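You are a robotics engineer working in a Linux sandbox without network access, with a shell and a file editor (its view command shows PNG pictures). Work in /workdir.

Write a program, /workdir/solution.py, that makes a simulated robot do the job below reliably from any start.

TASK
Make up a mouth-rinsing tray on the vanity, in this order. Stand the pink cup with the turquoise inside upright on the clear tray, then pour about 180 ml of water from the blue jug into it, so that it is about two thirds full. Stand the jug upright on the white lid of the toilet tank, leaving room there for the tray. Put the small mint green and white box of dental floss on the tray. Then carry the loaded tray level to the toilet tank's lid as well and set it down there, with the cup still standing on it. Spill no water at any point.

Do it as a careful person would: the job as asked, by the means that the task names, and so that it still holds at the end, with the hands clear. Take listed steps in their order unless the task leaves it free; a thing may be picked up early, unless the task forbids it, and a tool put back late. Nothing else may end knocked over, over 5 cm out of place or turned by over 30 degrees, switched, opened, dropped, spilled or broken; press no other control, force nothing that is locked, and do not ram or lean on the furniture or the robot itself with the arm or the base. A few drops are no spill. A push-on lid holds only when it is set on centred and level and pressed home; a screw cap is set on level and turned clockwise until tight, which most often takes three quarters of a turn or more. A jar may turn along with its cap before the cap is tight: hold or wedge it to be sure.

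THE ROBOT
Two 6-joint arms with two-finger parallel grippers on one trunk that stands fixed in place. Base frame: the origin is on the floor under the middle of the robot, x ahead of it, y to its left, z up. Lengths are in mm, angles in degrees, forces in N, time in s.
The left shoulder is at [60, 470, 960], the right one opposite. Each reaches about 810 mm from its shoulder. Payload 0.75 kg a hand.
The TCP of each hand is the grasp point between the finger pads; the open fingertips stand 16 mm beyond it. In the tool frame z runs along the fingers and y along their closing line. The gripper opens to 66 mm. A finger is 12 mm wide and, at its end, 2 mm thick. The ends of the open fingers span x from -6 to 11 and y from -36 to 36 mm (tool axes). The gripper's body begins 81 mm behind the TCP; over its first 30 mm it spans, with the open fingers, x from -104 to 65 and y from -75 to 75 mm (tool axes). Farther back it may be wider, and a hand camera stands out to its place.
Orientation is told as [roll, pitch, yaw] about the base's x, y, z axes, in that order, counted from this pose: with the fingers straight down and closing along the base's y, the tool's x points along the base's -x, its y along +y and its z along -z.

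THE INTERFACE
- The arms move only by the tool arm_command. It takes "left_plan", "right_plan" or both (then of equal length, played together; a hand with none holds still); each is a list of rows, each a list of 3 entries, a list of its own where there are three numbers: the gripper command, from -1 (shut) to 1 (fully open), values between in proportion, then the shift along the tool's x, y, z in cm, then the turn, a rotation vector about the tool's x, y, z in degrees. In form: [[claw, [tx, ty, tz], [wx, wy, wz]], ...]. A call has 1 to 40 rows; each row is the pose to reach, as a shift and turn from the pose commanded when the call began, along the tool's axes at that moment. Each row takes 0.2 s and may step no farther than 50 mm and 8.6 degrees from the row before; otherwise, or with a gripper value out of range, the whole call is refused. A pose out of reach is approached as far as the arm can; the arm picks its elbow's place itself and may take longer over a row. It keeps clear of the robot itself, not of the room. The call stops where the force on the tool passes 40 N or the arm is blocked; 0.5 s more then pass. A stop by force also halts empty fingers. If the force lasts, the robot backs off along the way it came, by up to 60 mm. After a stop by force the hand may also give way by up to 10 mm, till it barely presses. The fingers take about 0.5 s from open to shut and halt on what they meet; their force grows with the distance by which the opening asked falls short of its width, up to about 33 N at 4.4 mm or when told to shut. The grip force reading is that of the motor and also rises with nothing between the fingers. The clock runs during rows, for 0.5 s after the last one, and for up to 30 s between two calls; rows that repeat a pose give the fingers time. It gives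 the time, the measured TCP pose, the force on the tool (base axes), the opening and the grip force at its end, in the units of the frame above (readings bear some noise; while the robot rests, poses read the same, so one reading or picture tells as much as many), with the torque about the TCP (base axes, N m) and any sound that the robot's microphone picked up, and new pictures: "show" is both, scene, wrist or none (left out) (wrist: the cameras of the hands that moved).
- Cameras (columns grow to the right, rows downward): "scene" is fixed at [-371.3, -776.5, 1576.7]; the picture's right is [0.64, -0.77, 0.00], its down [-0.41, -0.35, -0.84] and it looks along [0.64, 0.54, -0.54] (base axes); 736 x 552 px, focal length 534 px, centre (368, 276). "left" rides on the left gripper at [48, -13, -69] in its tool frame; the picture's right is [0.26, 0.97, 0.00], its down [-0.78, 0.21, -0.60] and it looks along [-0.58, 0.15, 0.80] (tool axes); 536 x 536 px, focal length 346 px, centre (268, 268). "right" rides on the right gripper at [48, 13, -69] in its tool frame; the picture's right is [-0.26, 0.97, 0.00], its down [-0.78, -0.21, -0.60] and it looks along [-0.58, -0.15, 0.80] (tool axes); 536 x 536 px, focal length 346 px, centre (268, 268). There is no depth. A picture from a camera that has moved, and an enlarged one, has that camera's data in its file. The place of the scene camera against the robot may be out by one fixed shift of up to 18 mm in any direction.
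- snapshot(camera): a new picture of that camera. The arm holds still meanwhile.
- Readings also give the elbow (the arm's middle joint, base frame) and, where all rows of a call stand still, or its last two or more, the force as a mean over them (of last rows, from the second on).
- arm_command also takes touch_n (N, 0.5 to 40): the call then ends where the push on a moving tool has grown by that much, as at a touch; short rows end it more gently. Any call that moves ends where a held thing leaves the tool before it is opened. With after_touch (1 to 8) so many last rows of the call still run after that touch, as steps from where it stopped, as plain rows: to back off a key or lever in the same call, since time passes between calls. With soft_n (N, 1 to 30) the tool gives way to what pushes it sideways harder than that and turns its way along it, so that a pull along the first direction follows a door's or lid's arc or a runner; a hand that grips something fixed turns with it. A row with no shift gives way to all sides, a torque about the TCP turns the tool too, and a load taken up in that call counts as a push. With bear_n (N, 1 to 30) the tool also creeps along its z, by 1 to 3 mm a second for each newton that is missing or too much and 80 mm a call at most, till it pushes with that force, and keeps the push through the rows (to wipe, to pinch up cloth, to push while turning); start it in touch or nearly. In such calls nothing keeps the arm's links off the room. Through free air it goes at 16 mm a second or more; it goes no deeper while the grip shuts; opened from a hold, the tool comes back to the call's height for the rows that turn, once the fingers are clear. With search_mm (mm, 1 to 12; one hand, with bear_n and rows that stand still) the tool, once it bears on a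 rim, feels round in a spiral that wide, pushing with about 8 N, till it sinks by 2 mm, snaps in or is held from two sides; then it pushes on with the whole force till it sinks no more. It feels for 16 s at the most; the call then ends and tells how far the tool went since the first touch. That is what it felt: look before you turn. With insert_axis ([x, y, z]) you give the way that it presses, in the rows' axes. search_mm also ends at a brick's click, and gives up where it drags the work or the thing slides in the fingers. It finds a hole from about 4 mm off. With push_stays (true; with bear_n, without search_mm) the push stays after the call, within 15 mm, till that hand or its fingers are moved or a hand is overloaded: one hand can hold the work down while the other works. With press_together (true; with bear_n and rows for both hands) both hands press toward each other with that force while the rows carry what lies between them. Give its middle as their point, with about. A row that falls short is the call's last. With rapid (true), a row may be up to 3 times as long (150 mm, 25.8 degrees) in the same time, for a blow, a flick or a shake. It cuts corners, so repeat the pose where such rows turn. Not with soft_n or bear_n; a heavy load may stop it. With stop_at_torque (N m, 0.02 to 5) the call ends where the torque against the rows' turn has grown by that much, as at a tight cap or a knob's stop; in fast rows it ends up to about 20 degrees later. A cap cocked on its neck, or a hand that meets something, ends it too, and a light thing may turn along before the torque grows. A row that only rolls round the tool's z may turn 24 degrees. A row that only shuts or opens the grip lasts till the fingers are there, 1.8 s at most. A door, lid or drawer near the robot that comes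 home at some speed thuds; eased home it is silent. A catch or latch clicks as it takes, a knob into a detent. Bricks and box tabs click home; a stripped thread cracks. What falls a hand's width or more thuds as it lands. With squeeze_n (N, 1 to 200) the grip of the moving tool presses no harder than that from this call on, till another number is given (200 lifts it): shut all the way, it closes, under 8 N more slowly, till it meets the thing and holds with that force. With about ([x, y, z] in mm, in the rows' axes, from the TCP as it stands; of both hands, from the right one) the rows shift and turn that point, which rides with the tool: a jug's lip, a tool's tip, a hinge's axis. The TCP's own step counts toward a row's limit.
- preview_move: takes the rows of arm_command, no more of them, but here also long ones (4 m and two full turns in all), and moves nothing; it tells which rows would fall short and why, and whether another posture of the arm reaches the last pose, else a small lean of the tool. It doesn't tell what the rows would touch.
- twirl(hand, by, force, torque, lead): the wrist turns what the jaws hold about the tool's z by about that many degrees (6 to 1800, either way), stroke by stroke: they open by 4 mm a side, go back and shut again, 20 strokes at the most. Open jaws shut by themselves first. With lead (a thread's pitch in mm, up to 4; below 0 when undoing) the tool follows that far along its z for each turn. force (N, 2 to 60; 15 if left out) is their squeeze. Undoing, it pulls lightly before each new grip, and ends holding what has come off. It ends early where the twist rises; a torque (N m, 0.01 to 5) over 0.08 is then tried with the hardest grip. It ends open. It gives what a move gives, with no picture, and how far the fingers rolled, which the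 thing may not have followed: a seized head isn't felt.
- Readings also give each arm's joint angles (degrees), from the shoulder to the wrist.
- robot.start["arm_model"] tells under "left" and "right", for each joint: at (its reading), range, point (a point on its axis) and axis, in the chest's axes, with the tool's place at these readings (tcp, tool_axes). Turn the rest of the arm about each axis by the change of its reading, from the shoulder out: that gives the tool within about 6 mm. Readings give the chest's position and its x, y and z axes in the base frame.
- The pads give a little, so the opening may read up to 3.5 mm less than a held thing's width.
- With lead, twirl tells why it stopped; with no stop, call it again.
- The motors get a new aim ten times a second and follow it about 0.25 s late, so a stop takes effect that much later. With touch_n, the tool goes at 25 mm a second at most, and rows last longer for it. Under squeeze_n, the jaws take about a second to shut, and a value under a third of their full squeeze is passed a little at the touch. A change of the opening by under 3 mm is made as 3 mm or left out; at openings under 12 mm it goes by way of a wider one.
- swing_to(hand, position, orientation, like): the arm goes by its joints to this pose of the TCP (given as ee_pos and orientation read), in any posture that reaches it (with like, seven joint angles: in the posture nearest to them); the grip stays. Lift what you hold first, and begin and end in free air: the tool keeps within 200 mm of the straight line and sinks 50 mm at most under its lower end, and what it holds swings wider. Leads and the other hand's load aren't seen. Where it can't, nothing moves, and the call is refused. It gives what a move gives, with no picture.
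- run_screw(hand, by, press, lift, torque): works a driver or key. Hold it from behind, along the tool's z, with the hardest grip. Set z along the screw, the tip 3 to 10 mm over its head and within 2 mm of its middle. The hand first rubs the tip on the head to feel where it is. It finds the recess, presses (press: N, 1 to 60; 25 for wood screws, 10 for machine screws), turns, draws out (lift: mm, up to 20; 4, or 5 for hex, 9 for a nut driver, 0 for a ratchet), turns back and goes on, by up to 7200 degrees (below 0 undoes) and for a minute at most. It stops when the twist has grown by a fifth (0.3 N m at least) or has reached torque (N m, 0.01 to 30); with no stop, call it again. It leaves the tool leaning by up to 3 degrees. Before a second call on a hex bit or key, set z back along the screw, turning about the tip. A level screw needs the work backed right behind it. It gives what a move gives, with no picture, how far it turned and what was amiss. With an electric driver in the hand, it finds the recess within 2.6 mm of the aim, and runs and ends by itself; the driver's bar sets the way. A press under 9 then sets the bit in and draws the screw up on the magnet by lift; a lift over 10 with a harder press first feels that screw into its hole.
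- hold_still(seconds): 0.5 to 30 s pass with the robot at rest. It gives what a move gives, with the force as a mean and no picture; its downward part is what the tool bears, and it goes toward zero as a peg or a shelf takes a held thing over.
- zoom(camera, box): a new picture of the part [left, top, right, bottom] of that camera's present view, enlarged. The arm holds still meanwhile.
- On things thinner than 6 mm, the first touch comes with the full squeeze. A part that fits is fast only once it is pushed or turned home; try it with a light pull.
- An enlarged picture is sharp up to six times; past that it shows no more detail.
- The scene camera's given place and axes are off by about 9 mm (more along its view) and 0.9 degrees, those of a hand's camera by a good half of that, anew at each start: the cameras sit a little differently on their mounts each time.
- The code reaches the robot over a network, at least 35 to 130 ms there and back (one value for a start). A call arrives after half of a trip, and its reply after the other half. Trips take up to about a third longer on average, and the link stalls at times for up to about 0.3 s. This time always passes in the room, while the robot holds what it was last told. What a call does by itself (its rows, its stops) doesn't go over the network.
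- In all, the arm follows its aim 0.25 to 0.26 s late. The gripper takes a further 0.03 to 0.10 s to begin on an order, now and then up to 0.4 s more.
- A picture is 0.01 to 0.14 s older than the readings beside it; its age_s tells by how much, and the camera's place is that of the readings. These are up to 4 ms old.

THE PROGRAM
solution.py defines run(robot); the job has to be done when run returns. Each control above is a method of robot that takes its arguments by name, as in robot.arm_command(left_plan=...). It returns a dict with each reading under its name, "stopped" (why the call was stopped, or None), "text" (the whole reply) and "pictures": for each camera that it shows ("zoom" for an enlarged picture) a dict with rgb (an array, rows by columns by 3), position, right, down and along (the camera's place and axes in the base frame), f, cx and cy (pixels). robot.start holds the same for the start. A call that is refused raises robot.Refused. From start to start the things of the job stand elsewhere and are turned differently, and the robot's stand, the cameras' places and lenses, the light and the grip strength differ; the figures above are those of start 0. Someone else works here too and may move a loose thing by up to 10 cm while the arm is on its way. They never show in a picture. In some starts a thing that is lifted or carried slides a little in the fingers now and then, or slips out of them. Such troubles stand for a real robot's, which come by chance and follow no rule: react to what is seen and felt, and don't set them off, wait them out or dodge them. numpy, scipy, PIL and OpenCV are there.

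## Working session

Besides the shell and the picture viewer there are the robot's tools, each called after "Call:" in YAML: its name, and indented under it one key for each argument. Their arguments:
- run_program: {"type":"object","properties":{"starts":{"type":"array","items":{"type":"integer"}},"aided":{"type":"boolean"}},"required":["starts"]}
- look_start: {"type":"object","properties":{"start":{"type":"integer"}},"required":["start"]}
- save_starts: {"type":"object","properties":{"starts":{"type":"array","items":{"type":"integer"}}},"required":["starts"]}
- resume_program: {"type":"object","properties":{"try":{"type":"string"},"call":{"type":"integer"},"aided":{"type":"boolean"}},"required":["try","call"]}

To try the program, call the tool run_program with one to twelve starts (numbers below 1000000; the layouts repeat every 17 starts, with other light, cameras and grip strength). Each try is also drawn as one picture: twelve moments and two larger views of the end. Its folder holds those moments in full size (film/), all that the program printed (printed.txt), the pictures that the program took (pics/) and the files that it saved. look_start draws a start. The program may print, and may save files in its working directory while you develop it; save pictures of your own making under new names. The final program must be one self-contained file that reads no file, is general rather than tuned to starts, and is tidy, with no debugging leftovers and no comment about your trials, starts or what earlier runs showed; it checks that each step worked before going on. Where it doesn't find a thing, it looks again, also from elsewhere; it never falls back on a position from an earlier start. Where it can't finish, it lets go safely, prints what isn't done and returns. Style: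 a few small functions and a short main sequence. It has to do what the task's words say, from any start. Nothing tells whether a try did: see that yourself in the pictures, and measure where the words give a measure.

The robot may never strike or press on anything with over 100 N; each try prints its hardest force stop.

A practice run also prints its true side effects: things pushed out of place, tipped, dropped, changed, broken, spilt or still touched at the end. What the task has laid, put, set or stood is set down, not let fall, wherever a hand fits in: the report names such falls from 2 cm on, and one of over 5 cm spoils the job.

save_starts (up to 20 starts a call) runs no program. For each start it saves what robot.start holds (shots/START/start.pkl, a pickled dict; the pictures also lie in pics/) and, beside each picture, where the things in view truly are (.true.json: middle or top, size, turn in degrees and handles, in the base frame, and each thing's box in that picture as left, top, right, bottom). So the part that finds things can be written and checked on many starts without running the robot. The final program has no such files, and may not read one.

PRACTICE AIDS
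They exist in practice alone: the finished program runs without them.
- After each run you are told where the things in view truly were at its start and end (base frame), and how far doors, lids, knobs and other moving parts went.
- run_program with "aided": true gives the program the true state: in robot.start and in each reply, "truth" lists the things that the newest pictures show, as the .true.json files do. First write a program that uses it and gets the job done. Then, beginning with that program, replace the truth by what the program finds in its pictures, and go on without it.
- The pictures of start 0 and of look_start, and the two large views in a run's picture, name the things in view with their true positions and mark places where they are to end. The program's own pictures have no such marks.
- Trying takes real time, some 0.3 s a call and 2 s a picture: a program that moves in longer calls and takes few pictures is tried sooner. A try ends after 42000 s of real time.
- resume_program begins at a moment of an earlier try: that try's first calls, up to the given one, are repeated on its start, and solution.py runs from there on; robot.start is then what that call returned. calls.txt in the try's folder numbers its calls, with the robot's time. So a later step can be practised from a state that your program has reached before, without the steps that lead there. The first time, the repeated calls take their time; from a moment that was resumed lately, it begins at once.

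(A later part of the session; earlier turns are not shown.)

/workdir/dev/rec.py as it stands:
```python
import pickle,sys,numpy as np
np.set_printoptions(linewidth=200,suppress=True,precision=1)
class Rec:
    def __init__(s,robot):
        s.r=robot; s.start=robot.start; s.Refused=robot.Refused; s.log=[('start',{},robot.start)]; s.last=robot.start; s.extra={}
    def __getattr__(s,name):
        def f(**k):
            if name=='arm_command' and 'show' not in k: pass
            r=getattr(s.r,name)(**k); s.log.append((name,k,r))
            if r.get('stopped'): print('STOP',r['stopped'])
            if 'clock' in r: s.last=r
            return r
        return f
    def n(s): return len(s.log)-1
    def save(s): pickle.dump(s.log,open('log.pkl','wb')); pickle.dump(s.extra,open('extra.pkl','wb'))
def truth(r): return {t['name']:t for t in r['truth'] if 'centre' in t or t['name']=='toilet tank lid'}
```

```bash
cd /workdir && cat src/e_plan.py src/f_grip.py
```

```text
# ---------------------------------------------------------------- keeping clear

SHAPES = {      # upright prisms in each thing's own frame: middle, height, half length and width, rounding
    "stand": [((-200, 0), 835, (378, 640), 0), ((60, 470), 1000, (0, 0), 75), ((60, -470), 1000, (0, 0), 75)],
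    "tank": [((0, 0), 0, (111, 260), 0),                # the tank's lid and, as seen from there,
             ((-170, 820), 60, (300, 480), 0)],         # the vanity,
    "room": [((150, 820), 180, (203, 480), 0),          # the basket and the taps,
             ((165, 820), 310, (203, 480), 0),          # the bottles,
             ((-140, 1200), 310, (310, 110), 0),        # the caddy,
             ((320, 0), 3000, (200, 2000), 0),          # the wall,
             ((0, -500), 3000, (700, 215), 0)],         # and the shower curtain
    "cup": [((0, 0), 30, (0, 0), 31), ((0, 0), 90, (0, 0), 38.3)],
    "jug": [((0, 0), 125, (0, 0), 59)],
    "handle": [((77, 0), 125, (20, 9), 0)],
    "floss": [((0, 0), 48, (21, 9), 0)],
    "tray": [((0, s * 50), 28, (100, 3), 0) for s in (-1, 1)] + [((s * 97, 0), 28, (3, 52), 0) for s in (-1, 1)],
}
TWINS = {"jug": "handle", "tank": "room"}       # shapes that share a pose


def finger_points(opening, depths=range(0, 76, 15)):
    return np.array([[2.5 + a * (5.5 + 0.33 * d), b * (opening / 2 + out), 17 - d] for d in depths
                     for a in (-1, 0, 1) for b in (-1, 1) for out in (0.08 * d, 2 + 0.33 * d)])


FINGERS_SHUT = finger_points(0)
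HAND_BODY = np.array([*itertools.product((-35, 0, 35), range(-75, 76, 25), (-81, -110)),
                      *itertools.product((-104, -70), (-28, 0, 28), (-81, -140)),
                      *itertools.product((40, 65), (-22, 0, 22), (-62, -85)),
                      *itertools.product((-40, 40), (-40, 40), (-160, -230))], float)


def hand_points(pose, opening=OPEN):
    return apply(pose, np.vstack([FINGERS_SHUT + np.sign(FINGERS_SHUT) * Y * opening / 2, HAND_BODY]))


def arm_points(arm, pose):
    q = arm.joints_for(pose)
    elbow = arm.shoulder + turn(arm.sign * q[0] * Z) @ turn(q[1] * Y) @ [60, 0, 300]
    forearm = np.linspace(apply(pose, [0, 0, -200]), elbow, 6)
    return np.vstack([hand_points(pose), *(forearm + 40 * way for way in (X, Y, Z, -X, -Y, -Z))])


class Room:
    """The two arms, and the poses of the things that they must keep clear of."""

    def __init__(self, robot):
        self.left, self.right = Arm(robot, "left"), Arm(robot, "right")
        self.at = {"stand": frame()}
        self.note("tank", frame([690, -480, TANK_TOP]))     # a rough place to keep clear of and to look at
        self.reserved = np.zeros((0, 3))        # points that the other arm and its load are yet to pass
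        self.water = {"cup": 0.0}               # ml, or None while it is not known
        self.calibrated = False
        self.unseen = ["tank", "tray", "floss"]

    def note(self, name, pose):
        self.at[name] = self.at[TWINS.get(name, name)] = pose

    def other(self, arm):
        return self.right if arm is self.left else self.left

    def clearance(self, points, ignore=()):
        gaps = []
        for name in self.at.keys() - set(ignore):
            local = apply(inverse(self.at[name]), points)
            for middle, height, half, radius in SHAPES[name]:
                beyond = abs(local[:, :2] - middle) - half
                sideways = np.hypot(*np.maximum(beyond, 0).T) + np.minimum(beyond.max(1), 0) - radius
                gaps.append(np.maximum(sideways, local[:, 2] - height).min())
        return min(gaps)

    def others_points(self, arm):
        """Points of the other arm and its load."""
        other = self.other(arm)
        load = [apply(other.goal_pose() @ inverse(other.hold.grip), other.hold.load.points)] if other.hold else []
        return np.vstack([arm_points(other, other.goal_pose()), self.reserved, *load])

    def space(self, arm, pose):
        """How far the empty hand at this pose is from everything, the other arm included."""
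        between = cdist(arm_points(arm, pose), self.others_points(arm)).min()
        return min(self.clearance(hand_points(pose, arm.opening)), between - 30)


def joint_path(arm, start, end):
    """Joint angles on a straight line from start to end, in rows of a moderate pace."""
    probe = [arm.forward(start + t * (end - start)) for t in np.linspace(0, 1, 12)]
    count = 12 * max(len(line(a, b, 4, 0.8)) for a, b in zip(probe, probe[1:]))
    return [start + (end - start) * (i + 1) / count for i in eased(count)]


def travel(arm, room, pose):
    """Take the empty hand to a pose through free air, by a higher way where the direct one is not clear."""
    here = arm.goal_pose()
    need = min(25, *(room.space(arm, p) - 2 for p in (here, pose)))
    home = np.array([arm.sign * bearing(pose[:3, 3] + here[:3, 3] - 2 * arm.shoulder), -12, 85, 0, 95, 0])
    exits, entries = ([[]] + [[arm.joints_for(p)] for p in (raised(end, 50), backed(end, 60), raised(end, 110))
                              if arm.leeway(p) > -2] for end in (here, pose))
    for middle, first, last in itertools.product(([], [home]), exits, entries):
        stops = [arm.goal, *first, *middle, *last, arm.joints_for(pose)]
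        path = arm.in_turns([q for a, b in zip(stops, stops[1:]) for q in joint_path(arm, a, b)])
        if all(room.space(arm, arm.pose_at(q)) >= need for q in path):
            arm.sag, arm.drag = np.zeros(6), 0.0
            return arm.follow(path)
    raise Trouble(f"no clear way for the {arm.side} arm")


def park(arm, room):
    """Take the hand out of the way, if it is empty."""
    pose = frame([300, -430 * arm.sign, 1080], DOWN)
    if not arm.hold and apart(pose, arm.goal_pose()) > 5:
        travel(arm, room, pose)


# ---------------------------------------------------------------- looking

LOOKS = {       # what to have in the picture, from how many places, at which elevations and distances
    "cup": (CUP.points, 2, (50, 62), (240,)),
    "jug": (np.vstack([JUG.points, ring(95, 100)[::4]]), 3, (45, 56), (300,)),
    "floss": (grid(110, 110, 40), 2, (60, 75), (230,)),
    "tray": (grid(230, 150, 28), 2, (70, 88), (240, 280)),
    "tank": (grid(260, 560, 0), 3, (55, 75), (420, 480)),
}
SEARCH = [frame([x, y, VANITY_TOP]) for x, y in ((335, -10), (300, 200), (530, 0), (300, 380), (450, 200))]


def in_sight(arm, pose, points, blockers):
    """The share of the points that the hand's camera has in its picture, behind neither a finger nor a blocker."""
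    eye, local = arm.lens()[:3, 3], apply(inverse(pose), points)
    seen = apply(inverse(arm.lens()), local)
    share = (np.copysign(OPEN / 2, local[:, 1] - eye[1]) - eye[1]) / (local[:, 1] - eye[1] + 1e-9)
    passes = eye + share[:, None] * (local - eye)
    hidden = (passes[:, 2] < 22) & (passes[:, 0] < 14 + 0.6 * (17 - passes[:, 2]))
    blockers, far = apply(inverse(pose), blockers) - eye, np.linalg.norm(local - eye, axis=1, keepdims=True)
    along = (local - eye) / far @ blockers.T
    hidden |= ((np.sum(blockers ** 2, axis=1) - along ** 2 < 14 ** 2) & (along > 0) & (along < far)).any(1)
    return np.mean((abs(seen[:, :2]).max(1) < 0.73 * seen[:, 2]) & ~hidden)


def outlooks(arm, room, target, bearings, elevations, distances):
    """Free poses within reach that have the target in the open part of the hand camera's picture."""
    lens = arm.lens()
    gaze = axes(lens[:3, :3] @ [0, -0.3, 1], X)
    rolls = np.array([spun(roll) @ frame(rotation=gaze.T) @ frame(-lens[:3, 3]) for roll in range(0, 360, 20)])
    for b, e, distance in itertools.product(bearings, elevations, distances):
        away = np.cos(np.radians(e)) * heading(b) + np.sin(np.radians(e)) * Z
        poses = frame(target + distance * away, axes(-away, heading(b + 90))) @ rolls
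        q = abs(arm.joints_for(poses))
        for pose in poses[(arm.leeway(poses) > 5) & (q[:, 3] < 85) & (q[:, 5] < 135)]:
            if room.space(arm, pose) > 35:
                yield pose


def survey(arm, room, points, count, elevations, distances, bearings=range(0, 360, 30)):
    """Pictures that show the points well, from postures that differ as much as can be."""
    poses = list(outlooks(arm, room, points.mean(0), bearings, elevations, distances))
    if not poses:
        return []
    other = room.other(arm)
    blockers = arm_points(other, other.goal_pose())
    shares = np.array([in_sight(arm, pose, points, blockers) for pose in poses])
    poses = np.array(poses)[shares >= shares.max() - 0.05 * count]
    postures = arm.joints_for(poses)
    chosen, weighted = [abs(postures - arm.goal).max(1).argmin()], postures * [1, 1.5, 1, 1, 1.5, 0.4]
    while len(chosen) < count:
        chosen.append(cdist(weighted, weighted[chosen]).min(1).argmax())
    views = []
    while chosen:
        nearest = min(chosen, key=lambda i: abs(postures[i] - arm.goal).max())
        chosen.remove(nearest)
        travel(arm, room, poses[nearest])
        views.append(arm.look())
    return views


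def find(arm, room, name):
    """Look for a thing where it was last seen, then elsewhere, and note its pose. Returns the views of it."""
    park(room.other(arm), room)
    points, count, elevations, distances = LOOKS[name]
    places = [room.at[name]] * 2 + SEARCH if name in room.at else SEARCH[name == "floss":] + SEARCH[:1]
    for tries in range(len(places)):
        near = places.pop(0)
        views = survey(arm, room, apply(near, points), count + (tries > 0), elevations, distances)
        if views and (pose := sight(name, views, near, 170)) is not None:
            room.note(name, pose)
            if apart(pose, near) < 70:
                return views
            places.insert(0, pose)
    raise Trouble(f"the {name} is not to be seen")


def get_bearings(room):
    """Calibrate both arms on the cup and the jug, wherever these stand."""
    arms = room.left, room.right
    views = {arm.side: [arm.look()] for arm in arms}
    for _ in range(4):
        for vessel in (CUP, JUG):
            if found := [f for view in views["left"] + views["right"] if (f := sight_vessel(view, vessel))]:
                room.note(vessel.name, upright(found[-1][0], VANITY_TOP))
        points = np.vstack([apply(room.at[name], vessel.points) if name in room.at else apply(VANITY, grid(400, 500, 0))
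                            for name, vessel in VESSELS.items()])
        for arm in arms:
            park(room.other(arm), room)
            views[arm.side] = survey(arm, room, points, 6, (45, 60, 75, 88), (250, 330))
        misfit = calibrate(arms, views)
        print('misfit', misfit)
        if misfit < 5:
            break
    else:
        raise Trouble("the pictures of the cup and the jug do not agree")
    for name in ("cup", "jug", "floss"):
        if (pose := sight(name, views["left"] + views["right"], VANITY, 370)) is not None:
            room.note(name, pose)
    room.calibrated = True


def look_around(room):
    while room.unseen:
        find(room.left if room.unseen[0] == "floss" else room.right, room, room.unseen[0])
        room.unseen.pop(0)
# ---------------------------------------------------------------- gripping and carrying

STANDOFF = 70.0     # how far back from a grip the hand stops to look


def wall_grips(place, flare, pitches, depth):
    """Ways to pinch a wall that faces +x and leans out by flare, at a place that lies depth under its rim.

    The hand is pitched along the wall, with the middle of the fingers' touch at that place.
    """
    out, up = turn(flare * Y) @ X, turn(flare * Y) @ Z
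    for pitch, flip in itertools.product(sorted({*pitches, *np.negative(pitches)}), (1, -1)):
        down = -turn(pitch * out) @ up
        rotation = axes(down, flip * np.cross(out, down))
        middle = 2.5 * rotation[1, 0] + np.clip(17 * down[1], -4.5, 4.5) + 0.9 * depth * down[1] / down[2]
        yield frame(place - middle * Y, rotation)


def rim_grips(vessel, radius, depth, pitches, step):
    grips = list(wall_grips(np.array([radius, 0, vessel.height - depth]), vessel.flare, pitches, depth))
    return [spun(around) @ grip for around in range(0, 360, step) for grip in grips]


def plain_lift(arm, pose, grip, count):
    return [raised(pose, 40)]


def elbow_lift(arm, pose, grip, count=1):
    """Lift by the elbow: with the full jug far out, the shoulder has only the strength to hold it."""
    return [arm.bent(arm.joints_for(pose @ grip), -0.5, -5) @ inverse(grip)]


def hoist(arm, pose, grip, count):
    """Lift by the elbow, swing the load in round the wrist so that the shoulder can rise, and swing it back."""
    q = arm.joints_for(pose @ grip)
    swing = wrapped(arm.sign * q[0] - bearing(pose[:3, 3] - apply(pose @ grip, -200 * Z))) - 120
    stops = [(-0.5, -5, 0), (-0.5, -5, swing), (-7, -5, swing), (min(26 - q[1], -12), -5, 0)]
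    return [arm.bent(q, *row) @ inverse(grip) for a, b in zip(stops, stops[1:]) for row in np.linspace(a, b, count)]


@dataclass
class Load:
    """How a thing is carried."""
    name: str
    grips: list             # the hand's possible poses in the thing's frame
    opening: float
    squeeze: float
    widths: tuple           # what the fingers' opening may read while they hold it
    points: np.ndarray
    along: tuple = ()       # what goes with it
    lift: callable = plain_lift     # gives its poses on the way up, count of them to each stretch


@dataclass
class Hold:
    """A load in a hand."""
    load: Load
    grip: np.ndarray        # the hand's pose in the load's frame
    origin: np.ndarray      # where the load was taken from
    parts: dict             # the poses, in the load's frame, of all that is carried


CUP_LOAD = Load("cup", rim_grips(CUP, 35, 6, (0, 15, 30), 20), 26, 20, (0.8, 12), CUP.points)
JUG_LOAD = Load("jug", rim_grips(JUG, 50, 14, (25, 30), 10), 32, 200, (1.5, 14),
                np.vstack([JUG.points, HANDLE[::3] + 8 * X]), ("handle",), hoist)
FAR_JUG_LOAD = replace(JUG_LOAD, lift=elbow_lift)
FLOSS_LOAD = Load("floss", [spun(90) @ grip for grip in wall_grips(32 * Z, 0, (0, 15, 30, 45), 0)],
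                  40, 15, (12, 24), slab(*FLOSS_SIZE[:2], 4, 0, FLOSS_SIZE[2])[::2])
TRAY_LOAD = Load("tray", [spun(around) @ grip for around in (90, 270) for along in (-6, 0, 6)
                          for grip in wall_grips(np.array([50, along, 26]), 10, (10, 15, 25, 35), 0)],
                 18, 200, (-1, 8), grid(*TRAY_SIZE), ("cup", "floss"))


def comfort(arm, room, load, grip, route):
    """The least that is to spare with the load along a route: degrees of a joint, or mm from other things."""
    hands, carried = route @ grip, (load.name, *load.along)
    if abs(np.diff(arm.joints_for(hands), axis=0)).max() > 180:
        return -np.inf
    return min(arm.leeway(hands).min(),
               room.clearance(np.vstack([hand_points(pose, load.opening / 2) for pose in hands]), carried),
               room.clearance(np.vstack([apply(p, load.points) for p in route if tilt(p) < 5]), (*carried, "tank")))


def in_steps(poses):
    return np.array([poses[0]] + [p for a, b in zip(poses, poses[1:]) for p in line(a, b, 25, 8)])


def open_grips(arm, room, load):
    """The grips that the hand can get to on the standing load, each with the route of its lift."""
    start = room.at[load.name]
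    poses = start @ np.array(load.grips)
    for k in np.flatnonzero(np.minimum(arm.leeway(poses), arm.leeway(backed(poses, STANDOFF))) > 0):
        points = [hand_points(backed(poses[k], by), opening) for by, opening in
                  ((0, load.opening), (25, load.opening), (STANDOFF, OPEN))]
        if room.clearance(np.vstack(points), [load.name]) > 2:
            yield load.grips[k], [start, *load.lift(arm, start, load.grips[k], 5)]


def carried_pose(arm):
    return arm.goal_pose() @ inverse(arm.hold.grip)


def plan(arm, room, load, ways):
    """The most comfortable grip and route, or None. ways(start, grip) gives the routes to choose from."""
    def merit(spare, grip):
        return min(spare, 16) + 0.3 * tilt(grip) if spare > (-4 if arm.hold else 0) else -np.inf

    starts = [(arm.hold.grip, [carried_pose(arm)])] if arm.hold else open_grips(arm, room, load)
    options = [(grip, np.array([*lift, *route])) for grip, lift in starts for route in ways(lift[-1], grip)]
    if not options:
        return None
    leeways = arm.leeway(np.vstack([route @ grip for grip, route in options])).reshape(len(options), -1).min(1)
    best, best_merit = None, -np.inf
    for leeway, (grip, route) in sorted(zip(leeways, options), key=lambda o: -merit(o[0], o[1][0]) - o[0] / 50):
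        if merit(leeway, grip) > best_merit + 1 and merit(comfort(arm, room, load, grip, route), grip) > best_merit + 1:
            if (value := merit(comfort(arm, room, load, grip, in_steps(route)), grip)) > best_merit:
                best, best_merit = (grip, route), value
    return best


def route_for(arm, room, ways):
    if found := plan(arm, room, arm.hold.load, ways):
        return found[1]
    raise Trouble(f"no way to carry the {arm.hold.load.name}")


def ways_to(ends, rises=(45, 115)):
    """Routes that go up, across at one height above the vanity, and down to one of the ends."""
    return lambda start, grip: ([upright(start, VANITY_TOP + rise), upright(end, VANITY_TOP + rise), end]
                                for rise in rises for end in ends)


def holds(arm):
    return arm.hold.load.widths[0] < arm.width() < arm.hold.load.widths[1]


def carry(arm, *poses, step=15):
    """Take the load along straight lines through the poses."""
    arm.move(*(np.array(poses) @ arm.hold.grip), step=step, swing=step / 5)
    arm.learn()
    if not holds(arm):
        raise Trouble(f"the {arm.hold.load.name} is not in the fingers")


def approach(arm, room, load, ways):
    """Bring the hand close to a thing that is still where it was seen. Returns the grip and the thing's pose."""
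    park(room.other(arm), room)
    mark = "cup" if load.name == "tray" else load.name        # from close by the tray is told by the cup on it
    for _ in range(3):
        if not (found := plan(arm, room, load, ways)):
            raise Trouble(f"no way to take the {load.name}")
        grip, start = found[0], room.at[load.name]
        travel(arm, room, backed(start @ grip, STANDOFF))
        arm.learn()
        seen = sight(mark, [arm.look()], room.at[mark], 20)
        print('approach', load.name, 180 - tilt(grip), None if seen is None else (seen[:3, 3] - room.at[mark][:3, 3]).round(1))
        if seen is not None and apart(seen, room.at[mark]) < 12:
            return grip, seen @ inverse(room.at[mark]) @ start
        for name in {mark, load.name}:
            find(arm, room, name)
    raise Trouble(f"the {load.name} is not where it was seen")


def take(arm, room, load, ways):
    """Grip a thing so that one of the ways is open to it, and lift it. Does nothing if it is held already."""
    if arm.hold:
        return
    grip, start = approach(arm, room, load, ways)
    arm.grip(load.opening)
    arm.move(backed(start @ grip, 25), step=12)
    arm.learn()
    arm.move(start @ grip, step=8)
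    arm.settle()
    arm.grip(0, load.squeeze)
    print('width', arm.width())
    back = inverse(room.at[load.name])
    arm.hold = Hold(load, grip, start, {name: back @ room.at.pop(name) for name in (load.name, *load.along)})
    first, *rest = load.lift(arm, start, grip, 30)
    carry(arm, first, step=8)
    if rest:
        carry(arm, *rest)


def draw_back(arm, opening):
    arm.grip(opening)
    arm.move(backed(arm.goal_pose(), STANDOFF), step=12)
    arm.grip(OPEN)


def release(arm, room):
    """Open the fingers, draw them back and note where the load was left."""
    hold, arm.hold = arm.hold, None
    left_at = arm.pose() @ inverse(hold.grip)
    base = VANITY_TOP if left_at[2, 3] > VANITY_TOP - 30 else TANK_TOP
    for name, part in hold.parts.items():
        room.at[name] = upright(left_at, base) @ part
    draw_back(arm, hold.load.opening)


def put(arm, room, route):
    """Carry the load along a route, lower it at the end until it stands, and let go."""
    carry(arm, *route[1:-1])
    for height in (30, 14):
        carry(arm, raised(route[-1], height), step=8)
    for depth in range(-6, 40, 4):
        arm.move(raised(route[-1], -depth) @ arm.hold.grip, step=6)
        print('lower', depth, arm.miss().round(1))
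        if arm.miss()[2] > 7:
            arm.relax()
            return release(arm, room)
    raise Trouble(f"nothing to stand the {arm.hold.load.name} on")


def refit(arm, view, vessel):
    """Correct the grip by where a view shows a vessel that the arm carries. Tells whether it did."""
    hand, part, paint = arm.pose(), arm.hold.parts[vessel.name], vessel_paint(view, vessel)
    swings = [frame(rotation=turn(by * way)) for way in (X, Y) for by in (-15, -7, 7, 15)]
    fits = [fit_outline(view, paint, vessel.parts, hand @ swing @ inverse(arm.hold.grip) @ part, LOOSE)
            for swing in (frame(), *swings)]
    pose, _, share = max(fits, key=lambda fit: fit[2])
    print('refit', vessel.name, np.round([f[2] for f in fits], 2) * 100, 'tilt', round(tilt(pose), 1), 'was', round(tilt(hand @ inverse(arm.hold.grip) @ part), 1), (pose - hand @ inverse(arm.hold.grip) @ part)[:3, 3].round(1), 'w', arm.width())
    if share < 0.55:
        return False
    believed = hand @ inverse(arm.hold.grip) @ part
    arm.hold.grip = part @ inverse(frame(pose[:3, 3], axes(pose[:3, 2], believed[:3, 0]))) @ hand
    return True
```

```bash
cd /workdir && cat src/h_job.py; cat dev/wrap.py dev/ed.py
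```

```text
# ---------------------------------------------------------------- the steps of the job

def stands_on(room, name, base, half):
    """Whether a thing was last seen standing within half (x, y) of the middle of another."""
    return name in room.at and base in room.at and (abs((inverse(room.at[base]) @ room.at[name])[:2, 3]) < half).all()


def tray_places(room, places, turns):
    """Poses on the tray's floor, in a frame with y away from the wall that the right hand will take."""
    tray = room.at["tray"]
    tray = tray if tray[:3, 1] @ (tray[:3, 3] - room.right.shoulder) > 0 else tray @ spun(180)
    return [tray @ frame([x, y, TRAY_FLOOR]) @ spun(angle) for x, y in places for angle in turns]


def tank_places(room, xs, y, turns):
    return [room.at["tank"] @ frame([x, y, 0]) @ spun(angle) for x in xs for angle in turns]


def cup_on_tray(room):
    return stands_on(room, "cup", "tray", (60, 22))


def find_tray(room):
    """Look for the tray, unless the cup that it bears is seen to stand where it stood."""
    if cup_on_tray(room):
        before = room.at["cup"]
        find(room.right, room, "cup")
        if apart(before, room.at["cup"]) < 8:
            return
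    find(room.right, room, "tray")


def set_on_tray(room, load, places):
    """Stand a thing on the tray with the left hand. places() tells where, by the tray's newest pose."""
    take(room.left, room, load, ways_to(places()))
    find_tray(room)
    park(room.right, room)
    put(room.left, room, route_for(room.left, room, ways_to(places())))
    find(room.left, room, load.name)


def stand_cup(room):
    set_on_tray(room, CUP_LOAD, lambda: tray_places(room, [(35, 7)], range(0, 360, 20)))


def add_floss(room):
    set_on_tray(room, FLOSS_LOAD, lambda: tray_places(room, [(-62, 0)], (90, 270, 70, 110, 250, 290)))


def ways_to_tank(room):
    return ways_to(tank_places(room, (-10, -30), -160, range(0, 360, 15)), (60, 115))


def serving_ways(room):
    """The ways to pour, for those grips that can also stand the jug on the tank afterwards."""
    pours, stows = pour_ways(room), ways_to_tank(room)

    def ways(start, grip):
        ends = np.array([route[-1] for route in stows(start, grip)])
        return pours(start, grip) if room.right.leeway(ends @ grip).max() > 3 else []
    return ways


def ways_across(arm, end):
    """The route to a place, just over the vanity, for those grips with which the shoulder need not rise."""
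    def ways(start, grip):
        over = elbow_lift(arm, end, grip)[0]
        return [[over, end]] if arm.joints_for(over @ grip)[1] > arm.joints_for(start @ grip)[1] - 1 else []
    return ways


def fetch_jug(room):
    """Stand the jug by the vanity's right edge, where the right hand can take it for the pour."""
    here, ways = room.at["jug"], serving_ways(room)
    for x, angle, arm in itertools.product(range(-230, -139, 15), (0, 20, -20, 40, -40), (room.left, room.right)):
        spot = frame(apply(room.at["tank"], [x, 452, VANITY_TOP - TANK_TOP]), here[:3, :3]) @ spun(angle)
        if room.clearance(apply(spot, JUG_LOAD.points), ("jug", "handle", "tank")) > 12:
            room.note("jug", spot)
            is_handy = plan(room.right, room, JUG_LOAD, ways)
            room.note("jug", here)
            if is_handy and plan(arm, room, FAR_JUG_LOAD, ways_across(arm, spot)):
                take(arm, room, FAR_JUG_LOAD, ways_across(arm, spot))
                return put(arm, room, [carried_pose(arm), *elbow_lift(arm, spot, arm.hold.grip), spot])
    raise Trouble("no way to take the jug")


def fill_cup(room):
    right = room.right
    if not right.hold:
        room.water["jug"] = water_in(find(right, room, "jug"), JUG, room.at["jug"])
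        if room.water["jug"] is None:
            raise Trouble("no water is to be seen in the jug")
        if not plan(right, room, JUG_LOAD, serving_ways(room)):
            return fetch_jug(room)
        take(right, room, JUG_LOAD, serving_ways(room))
    park(room.left, room)
    route = route_for(right, room, pour_ways(room))
    carry(right, *route[1:4])
    towards = bearing(route[-1][:, 2])
    lip, before = towards - bearing(route[3][:, 0]), room.water["cup"]
    watch_pour(room, towards, lip)
    pour(room, towards, lip)
    gauge_cup(room)
    room.water["jug"] -= room.water["cup"] - before


def gauge_cup(room):
    water = water_in([room.left.look()], CUP, room.at["cup"])
    if water is None:
        water = water_in(find(room.left, room, "cup"), CUP, room.at["cup"])
    if water is None:
        raise Trouble("no water is to be seen in the cup")
    print('water', water)
    room.water["cup"] = water


def stow_jug(room):
    take(room.right, room, JUG_LOAD, ways_to_tank(room))
    park(room.left, room)
    put(room.right, room, route_for(room.right, room, ways_to_tank(room)))
    find(room.right, room, "jug")


def carry_tray(room):
    left, right = room.left, room.right
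    ways = ways_to(tank_places(room, (-10, -28), 50, (90, 270)), (35,))
    find_tray(room)
    if not cup_on_tray(room):
        return
    take(right, room, TRAY_LOAD, ways)
    for _ in range(2):
        views = survey(left, room, apply(carried_pose(right) @ right.hold.parts["cup"], CUP.points), 1, (30, 45), (260,))
        refit(right, views[0], CUP)
        carry(right, upright(carried_pose(right), VANITY_TOP + 35), step=6)
    park(left, room)
    put(right, room, route_for(right, room, ways))
    for name in ("cup", "floss"):
        find(right, room, name)


STEPS = [       # each step, what is amiss while it is not done, and how that is told
    (get_bearings, "the arms are not calibrated", lambda room: room.calibrated),
    (look_around, "the things are not all found", lambda room: not room.unseen),
    (stand_cup, "the cup is not on the tray", cup_on_tray),
    (fill_cup, "the cup is not filled", lambda room: (room.water["cup"] or 0) > DOSE - 25),
    (stow_jug, "the jug is not on the tank", lambda room: stands_on(room, "jug", "tank", (60, 200))),
    (add_floss, "the floss is not on the tray", lambda room: stands_on(room, "floss", "tray", (88, 42))),
    (carry_tray, "the tray is not on the tank", lambda room: stands_on(room, "tray", "tank", (50, 150))),
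]


def undone(room):
    return [(step, lack) for step, lack, is_done in STEPS if not is_done(room)]


def let_go(arm, room):
    """Stand what the hand still holds where it was taken from, and leave the hand open."""
    if arm.hold and holds(arm):
        put(arm, room, route_for(arm, room, ways_to([arm.hold.origin])))
    elif arm.hold:
        release(arm, room)
    elif arm.opening < OPEN:
        draw_back(arm, arm.opening)


def recover(room):
    """After a trouble: empty the hands, and look anew at the things."""
    room.reserved = np.zeros((0, 3))
    for arm in (room.right, room.left):
        let_go(arm, room)
    if not room.unseen:
        find_tray(room)
        for name in ("cup", "floss", "jug"):
            find(room.left if name in ("cup", "floss") and room.at[name][1, 3] > -150 else room.right, room, name)
        if room.water["cup"] is None:
            gauge_cup(room)


def attempt(robot, action, *arguments):
    """Do an action and tell whether it went through."""
    try:
        action(*arguments)
    except (Trouble, robot.Refused) as trouble:
        print(f"Trouble: {trouble}")
        return False
    return True


def run(robot):
    room, in_order = Room(robot), True
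    for _ in range(len(STEPS) + 12):
        if undone(room):
            in_order = attempt(robot, undone(room)[0][0] if in_order else recover, room)
    for arm in (room.left, room.right):
        attempt(robot, let_go, arm, room)
        attempt(robot, park, arm, room)
    lacks = [lack for _, lack in undone(room)]
    print(f"Not done: {'; '.join(lacks)}." if lacks else f"Done, with {room.water['cup']:.0f} ml in the cup.")
import sys,os,glob,pickle,time,traceback,builtins
sys.path[:0]=['/workdir','/workdir/dev']
import importlib.util,shutil
from rec import *
NAMES={'cup':'rinsing cup','jug':'bath jug','tray':'clear tray','floss':'dental floss box','tank':'toilet tank lid'}
def main(robot,hook=None,limit=1):
    fails=[0]
    shutil.copy('/workdir/lib.py','lib.py'); sys.path.insert(0,os.getcwd())
    import lib
    rb=Rec(robot); out=open('notes.txt','w',buffering=1); t0=time.time()
    def say(*a,**k): builtins.print(f"[{rb.n()} {rb.last['clock']:.0f}s]",*a,file=out)
    lib.print=say
    start=int(os.getcwd().split('start')[-1].split('_')[0])
    def true_pose(name):
        for n,k,r in rb.log[::-1][:8]:
            for t in r.get('truth',[]):
                if t['name']==NAMES[name] and ('centre' in t or name=='tank'):
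                    c=np.array([*t['centre'][:2],t['foot_top_z'][0]]) if 'centre' in t else np.array(t['top'])
                    if name=='jug': c=c-21*lib.heading(t['yaw'])
                    return c,t['yaw'],t.get('tilt')
    note=lib.Room.note
    def noted(room,name,pose):
        note(room,name,pose); t=true_pose(name)
        say('note',name,pose[:3,3],round(lib.bearing(pose[:,0])),'' if t is None else f"err {pose[:3,3]-t[0]} yaw {lib.wrapped(lib.bearing(pose[:,0])-t[1]+90*(name=='tank')*-1,360 if name=='jug' else 180):.0f} tilt {t[2]}")
    lib.Room.note=noted
    attempt=lib.attempt; rooms=[]
    def tried(robot_,action,*a):
        room=a[-1]
        if len(a)==1:
            for x in(room.left,room.right): x.robot=None
            pickle.dump(room,open(f"/workdir/dev/state/ck_{start}_{rb.last['clock']:.1f}.pkl",'wb'))
            for x in(room.left,room.right): x.robot=rb
        rb.extra['errors']=[room.left.errors,room.right.errors]
        say('STEP',action.__name__,f'real {time.time()-t0:.0f}s')
        ok=attempt(robot_,action,*a)
        fails[0]+=not ok
        if fails[0]>=limit: raise SystemError('dev limit')
        return ok
    lib.attempt=tried
    if robot.start['clock']>0:
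        room=pickle.load(open(f"/workdir/dev/state/ck_{start}_{robot.start['clock']:.1f}.pkl",'rb'))
        for x in(room.left,room.right): x.robot=rb
        R=lib.Room; lib.Room=lambda r:room
    if hook: hook(lib,rb,say)
    try: lib.run(rb)
    except Exception: say(traceback.format_exc()); raise
    finally:
        rb.save(); out.close(); L=open('notes.txt').read().splitlines(); print('\n'.join(l for l in L if 'Trouble' in l or 'one' in l.split(']')[-1][:9]))
def sub(f,a,b,n=1):
    f='/workdir/src/'+f if '/' not in f else f
    s=open(f).read(); assert s.count(a)>=1,(f,a); assert n==0 or s.count(a)==1,('many',a); open(f,'w').write(s.replace(a,b))
```

```bash
cd /workdir && cat src/g_pour.py src/c_sight.py
```

```text
# ---------------------------------------------------------------- pouring

DOSE = 180.0        # ml
HEAD = 6.2          # how far the jug is tipped beyond brimming while the water runs


def pouring(cup, towards, lip, angle):
    """The pose of the jug, tipped by angle towards a bearing over the point of its rim at bearing lip.

    As it tips, the lip comes over the cup's middle, as low as the jug's wall allows.
    """
    ahead, slope = np.interp(angle, (0, 20, 35), (-52, -20, 5)), np.radians(np.clip(85 - angle, 8, 50))
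    height = (CUP.rim + 5) * np.tan(slope) + 5 / np.cos(slope) + np.interp(angle, (0, 35), (26, 0))
    place = cup[:3, 3] + ahead * heading(towards) + (CUP.height + height) * Z
    return frame(place, turn(towards * Z) @ turn(angle * Y)) @ frame([-JUG.top, 0, -JUG.height]) @ spun(-lip)


def pour_ways(room):
    """Routes of the jug to the cup and through the pour, with the hand across from the lip and the handle aside."""
    steepest = brim_angle(room.water["jug"] + room.water["cup"] - DOSE) + HEAD + 2
    tips = [np.array([pouring(room.at["cup"], towards, 0, angle) for angle in (0, 20, 40, 58, steepest)])
            for towards in range(-180, 180, 15)]

    def ways(start, grip):
        for lip in bearing(grip[:3, 3]) + np.array([160, 180, 200]):
            if abs(wrapped(lip)) > 45:
                for poses, rise in itertools.product(tips @ spun(-lip), (50, 115)):
                    yield [upright(start, VANITY_TOP + rise), upright(poses[0], VANITY_TOP + rise), *poses]
    return ways


def watch_pour(room, towards, lip):
    """Bring the left camera to where it sees jug and cup, out of the pour's way, and find the cup from there."""
    left, right, cup = room.left, room.right, room.at["cup"]
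    jugs = [pouring(cup, towards, lip, angle) for angle in (0, 20, 45, 60, 80)]
    room.reserved = np.vstack([arm_points(right, jug @ right.hold.grip) for jug in jugs]
                              + [apply(jug, JUG_LOAD.points) for jug in jugs])
    points = np.vstack([apply(cup, CUP.points), apply(jugs[2], JUG.points)])
    views = survey(left, room, points, 1, (42, 50), (270, 320), towards + np.array([-90, -75, -60, -45, 45, 60, 75, 90]))
    room.reserved = np.zeros((0, 3))
    seen = sight("cup", views, cup, 20)
    if seen is None or apart(seen, cup) > 15:
        raise Trouble("the cup is not where it was seen")
    room.note("cup", seen)


def pour(room, towards, lip):
    """Pour what the cup lacks in one brisk go: a weak stream would cling to the jug and run down its wall."""
    def jug(angle):
        return pouring(room.at["cup"], towards, lip, angle)

    def tip(*angles):
        carry(right, *map(jug, angles), step=12)

    right, lack = room.right, DOSE - room.water["cup"]
    first, last = brim_angle(room.water["jug"]), brim_angle(room.water["jug"] - lack) + HEAD
    angles = np.unique([0, 10, 20, *(first - np.array([24, 18, 12, 6]))])
    try:
        for stage in (angles[:1], angles[1:-3], angles[-3:-1], angles[-1:], angles[-1:]):
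            tip(*stage)
            if not (refit(right, room.left.look(), JUG) or stage[0] < angles[-1] and stage[0] > 0):
                raise Trouble("the jug's lip cannot be told")
        tip(angles[-1])
        right.settle(1.0)
        print('pour', room.water, first, last)
        rows = [first, first + 7, *np.linspace(first + 9, last, round(lack / 17)), *np.arange(last - 8, first - 14, -8)]
        room.water["cup"] = None
        right.follow([right.joints_for(jug(angle) @ right.hold.grip) for angle in rows])
    finally:
        if holds(right):
            tip(*angles[angles < tilt(carried_pose(right)) + 1][::-1])
# ---------------------------------------------------------------- the things

VANITY_TOP = 780.0          # the room's frame is tied to the top of the vanity
VANITY = frame([400, 130, VANITY_TOP])      # about its middle
AROUND = np.array([heading(a) for a in np.arange(0, 360, 5.0)])


def ring(radius, height):
    return radius * AROUND + height * Z


class Vessel:
    """A round, tapering vessel with a rim. Its frame has its origin under the middle of its foot."""

    def __init__(self, name, foot, top, rim, height, bevel, hues, inside):
        self.name, self.foot, self.top, self.rim, self.height, self.hues = name, foot, top, rim, height, hues
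        self.inside = inside            # inner radius at the bottom and at the top, and the bottom's height
        self.parts = [np.vstack([ring(foot - bevel, 0), ring(foot, bevel), ring(top, height - 4)]),
                      np.vstack([ring(rim, height - 3), ring(rim, height)])]
        self.points = np.vstack([ring(foot + (rim - foot) * t, height * t)[::4] for t in np.linspace(0, 1, 4)])
        self.flare = np.degrees(np.arctan2(top - foot, height - 4))


CUP = Vessel("cup", 26.8, 37.3, 38.3, 90, 0.1, [(175, 203), (325, 360)], (25.0, 35.8, 3))
JUG = Vessel("jug", 44.7, 55.6, 59.3, 125, 2.3, [(197, 228)], (42.5, 53.5, 3))
VESSELS = {"cup": CUP, "jug": JUG}


# ---------------------------------------------------------------- seeing

LOOSE = (20, 20, 15, 6, 6, 0.01)            # how far a fit may shift and turn a thing
STANDING = (20, 20, 2, 0.1, 0.1, 0.01)


class View:
    """A picture with its camera's pose and the joint angles that it was taken at."""

    def __init__(self, picture, camera, joints=None):
        self.camera, self.joints, self.focal = camera, joints, picture["f"]
        self.centre = np.array([picture["cx"], picture["cy"]]) - 0.5
        rgb = picture["rgb"].astype(np.float32)
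        pale = rgb[(np.ptp(rgb, axis=2) < 0.2 * rgb.max(2)) & (rgb.max(2) > 110)]
        white = np.median(pale, axis=0) if len(pale) > 2000 else np.ones(3, np.float32)
        self.rgb = rgb * (white.mean() / white)
        self.hsv = cv2.cvtColor(cv2.GaussianBlur(self.rgb, (0, 0), 0.7), cv2.COLOR_RGB2HSV)
        self.dark = (self.hsv[..., 2] < 60) & (self.hsv[..., 2] * self.hsv[..., 1] < 16)

    def project(self, points):
        local = apply(inverse(self.camera), points)
        return self.centre + self.focal * local[..., :2] / np.maximum(local[..., 2:], 1)

    def onto(self, pixels, height):
        """Where the pixels' rays meet a level plane."""
        rays = np.c_[(pixels - self.centre) / self.focal, np.ones(len(pixels))] @ self.camera[:3, :3].T
        return self.camera[:3, 3] + rays * (height - self.camera[2, 3]) / rays[:, 2:]

    def coloured(self, hues):
        hue, saturation, value = np.moveaxis(self.hsv, 2, 0)
        return np.any([(hue >= a) & (hue <= b) for a, b in hues], axis=0) & (saturation > 0.27) & (value > 30)

    def evidence(self, hues):
        """Per pixel: 1 where it has one of the hues, -1 where it has not, 0 where it is too dark to tell."""
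        return np.where(self.coloured(hues), 1.0, np.where(self.dark, 0.0, -1.0))


def sample(image, pixels, outside=0.0, order=1):
    return map_coordinates(image, [pixels[..., 1], pixels[..., 0]], order=order, cval=outside, output=float)


def outline(view, parts):
    """Points on the silhouette of a union of convex parts, and their outward normals in the picture."""
    hulls, found = [], []
    for corners in parts:
        pixels = view.project(corners)
        order = cv2.convexHull(pixels.astype(np.float32), returnPoints=False)[:, 0]
        order = np.r_[order, order[0]]
        sides = np.diff(pixels[order], axis=0)
        lengths = np.linalg.norm(sides, axis=1) + 1e-9
        hulls.append((corners[order], pixels[order[:-1]], sides[:, ::-1] * [1, -1] / lengths[:, None], lengths))
    for corners, _, normals, lengths in hulls:
        ends = np.r_[0, np.cumsum(lengths)]
        marks = np.linspace(0, ends[-1], int(np.clip(ends[-1] / 4, 24, 300)), endpoint=False)
        points = np.stack([np.interp(marks, ends, c) for c in corners.T], axis=1)
        pixels, free = view.project(points), np.ones(len(marks), bool)
        for other, starts, others_normals, _ in hulls:
            if other is not corners:
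                free &= ((pixels[:, None] - starts) * others_normals).sum(2).max(1) > 1
        found.append((points[free], normals[np.searchsorted(ends, marks, "right") - 1][free]))
    return np.vstack([f[0] for f in found]), np.vstack([f[1] for f in found])


def edges(view, paint, pixels, normals, reach):
    """Where the paint ends along each normal. Returns the offsets, which were found, which could be seen."""
    offsets = np.arange(-reach - 2, reach + 2.1, 0.5)
    probes = pixels[:, None] + normals[:, None] * offsets[:, None]
    fall = -2 * gaussian_filter1d(sample(paint, probes), 1.6, axis=1, order=1)
    rows, best = np.arange(len(pixels)), np.clip(fall.argmax(1), 1, len(offsets) - 2)
    before, peak, after = (fall[rows, best + k] for k in (-1, 0, 1))
    at = offsets[best] + 0.25 * (before - after) / np.minimum(before - 2 * peak + after, -1e-6)
    hidden = sample(view.dark, probes, outside=1, order=0) > 0
    seen = ~(hidden & ((abs(offsets) <= 2) | (abs(offsets - at[:, None]) <= 2.5))).any(1)
    return at, seen & (peak > 5) & (abs(at) < reach), seen


def fit_outline(view, paint, parts, pose, slack, reaches=(14, 10, 6, 4, 3, 3)):
    """Fit a pose to a silhouette. slack: how far it may shift and turn along its own axes.

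    Returns the pose, the information matrix of those six freedoms and the share of the outline that fits.
    """
    start, prior, moved = pose, np.diag(1 / np.square(slack)), np.zeros(6)
    for reach in reaches:
        points, normals = outline(view, [apply(pose, part) for part in parts])
        pixels = view.project(points)
        at, found, seen = edges(view, paint, pixels, normals, reach)
        local = apply(inverse(pose), points)
        nudges = [frame(0.01 * d[:3], turn(0.01 * d[3:])) for d in np.eye(6)]
        slopes = np.stack([((view.project(apply(pose @ n, local)) - pixels) * normals).sum(1) for n in nudges], 1) * 100
        step = np.zeros(6)
        for _ in range(6):
            weights = found / (1 + ((at - slopes @ step) / (reach / 5)) ** 2) / (reach / 3) ** 2
            information = slopes.T @ (slopes * weights[:, None]) + prior
            step = np.linalg.solve(information, slopes.T @ (weights * at) - prior @ moved)
        moved += step
        pose = start @ frame(moved[:3], turn(moved[3:]))
    fitting = found & (abs(at - slopes @ step) < 1)
    return pose, information, fitting.sum() / max(seen.sum(), np.clip(0.35 * len(seen), 20, 50))


def vessel_paint(view, vessel):
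    red, green, blue = np.moveaxis(view.rgb, 2, 0)
    return np.maximum(blue - red, 0) if vessel is JUG else abs(green - red)


def best_place(view, evidence, parts, places):
    """The one of the places where the shape has its colour just inside its silhouette and not outside."""
    best, best_score = None, 0.15
    mouth = parts[-1][::9] * [0.8, 0.8, 1]
    for cell in np.unique(places // 100, axis=0):
        near = places[(places // 100 == cell).all(1)]
        near = near[sample(evidence, view.project(near[:, None] + mouth), order=0).mean(1) > 0]
        if len(near) == 0 or apply(inverse(view.camera), near.mean(0) + mouth.mean(0))[2] < 90:
            continue
        points, normals = outline(view, [part + near.mean(0) for part in parts])
        pixels = view.project(points[::3] + (near - near.mean(0))[:, None])
        inner, outer = (sample(evidence, pixels + k * normals[::3], order=0) for k in (-5, 5))
        scores = np.minimum(inner, -outer).mean(1) + 0.2 * inner.mean(1)
        if scores.max() > best_score:
            best, best_score = near[scores.argmax()], scores.max()
    return best


def sight_vessel(view, vessel, near=VANITY, span=370, slack=LOOSE):
    """The pose and information matrix of a vessel that stands within span of the pose near, or None."""
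    steps = np.arange(-span, span + 1, min(5, span / 10))
    places = near[:3, 3] + np.array([[x, y, 0] for x in steps for y in steps])
    for place in (best_place(view, view.evidence(vessel.hues), vessel.parts, places), near[:3, 3]):
        if place is not None:
            pose, information, share = fit_outline(view, vessel_paint(view, vessel), vessel.parts, frame(place), slack)
            if share > 0.6:
                return pose, information
    return None


# ---------------------------------------------------------------- calibration

FINGER_CORNERS = np.array([[7.5, -33.7, 17.2], [7.5, 33.7, 17.2]])    # of the open fingers, in the tool's frame


def finger_corners(arm, views):
    """The pixels of the two fingers' corners, from what stays dark in all views."""
    dark = (np.max([v.rgb.max(2) for v in views], axis=0) < 110).astype(np.uint8)
    labels = cv2.connectedComponents(dark)[1]
    ways = [(0.3, -0.95), (-0.68, -0.73)] if arm.side == "right" else [(0.68, -0.73), (-0.3, -0.95)]
    corners = []
    for border, way in zip((labels[240:400, 0], labels[240:400, -1]), ways):
        rows, columns = np.nonzero(labels == np.bincount(border[border > 0], minlength=1).argmax())
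        pixels = np.c_[columns, rows]
        corners.append(pixels[(pixels @ way).argmax()])
    return np.array(corners, float)


def calibrate(arms, views):
    """Fit the arms' errors to their views of the standing cup and jug. Returns the typical misfit."""
    sightings = []
    for (k, arm), (j, vessel) in itertools.product(enumerate(arms), enumerate((CUP, JUG))):
        for view in views[arm.side]:
            if found := sight_vessel(view, vessel):
                spread = np.linalg.inv(found[1])[:5, :5] + np.diag([0.3, 0.3, 0.3, 0.1, 0.1]) ** 2
                sightings.append((k, j, view.joints, inverse(view.camera) @ found[0], found[0][:2, 3],
                                  np.linalg.cholesky(np.linalg.inv(spread)).T))
    if any(sum(s[:2] == key for s in sightings) < 2 for key in itertools.product((0, 1), (0, 1))):
        return np.inf
    corners = [finger_corners(arm, views[arm.side]) for arm in arms]
    lens = views["left"][0]

    def misfits(values):
        places, errors = values[:4].reshape(2, 2), values[4:].reshape(2, -1)
        rows = []
        for k, j, joints, seen, _, weight in sightings:
            back = inverse(arms[k].pose_at(joints, errors[k]) @ arms[k].lens(errors[k]) @ seen)
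            rows.append(weight @ np.r_[apply(back, [*places[j], VANITY_TOP]), np.degrees([-back[1, 2], back[0, 2]])])
        for arm, error, pixels in zip(arms, errors, corners):
            local = apply(inverse(arm.lens(error)), FINGER_CORNERS)
            rows += [(lens.centre + lens.focal * local[:, :2] / local[:, 2:] - pixels).ravel() / 1.5, error / ERROR_SIZE]
        return np.concatenate(rows)

    places = [np.median([s[4] for s in sightings if s[1] == j], axis=0) for j in (0, 1)]
    values = np.concatenate(places + [arm.errors for arm in arms])
    for loss in ("soft_l1", "cauchy"):
        values = least_squares(misfits, values, loss=loss, f_scale=2.5, max_nfev=30).x
    for arm, errors in zip(arms, values[4:].reshape(2, -1)):
        arm.errors = errors
        for view in views[arm.side]:
            view.camera = arm.pose_at(view.joints) @ arm.lens()
    return np.percentile(np.linalg.norm(misfits(values)[:5 * len(sightings)].reshape(-1, 5), axis=1), 85)
```

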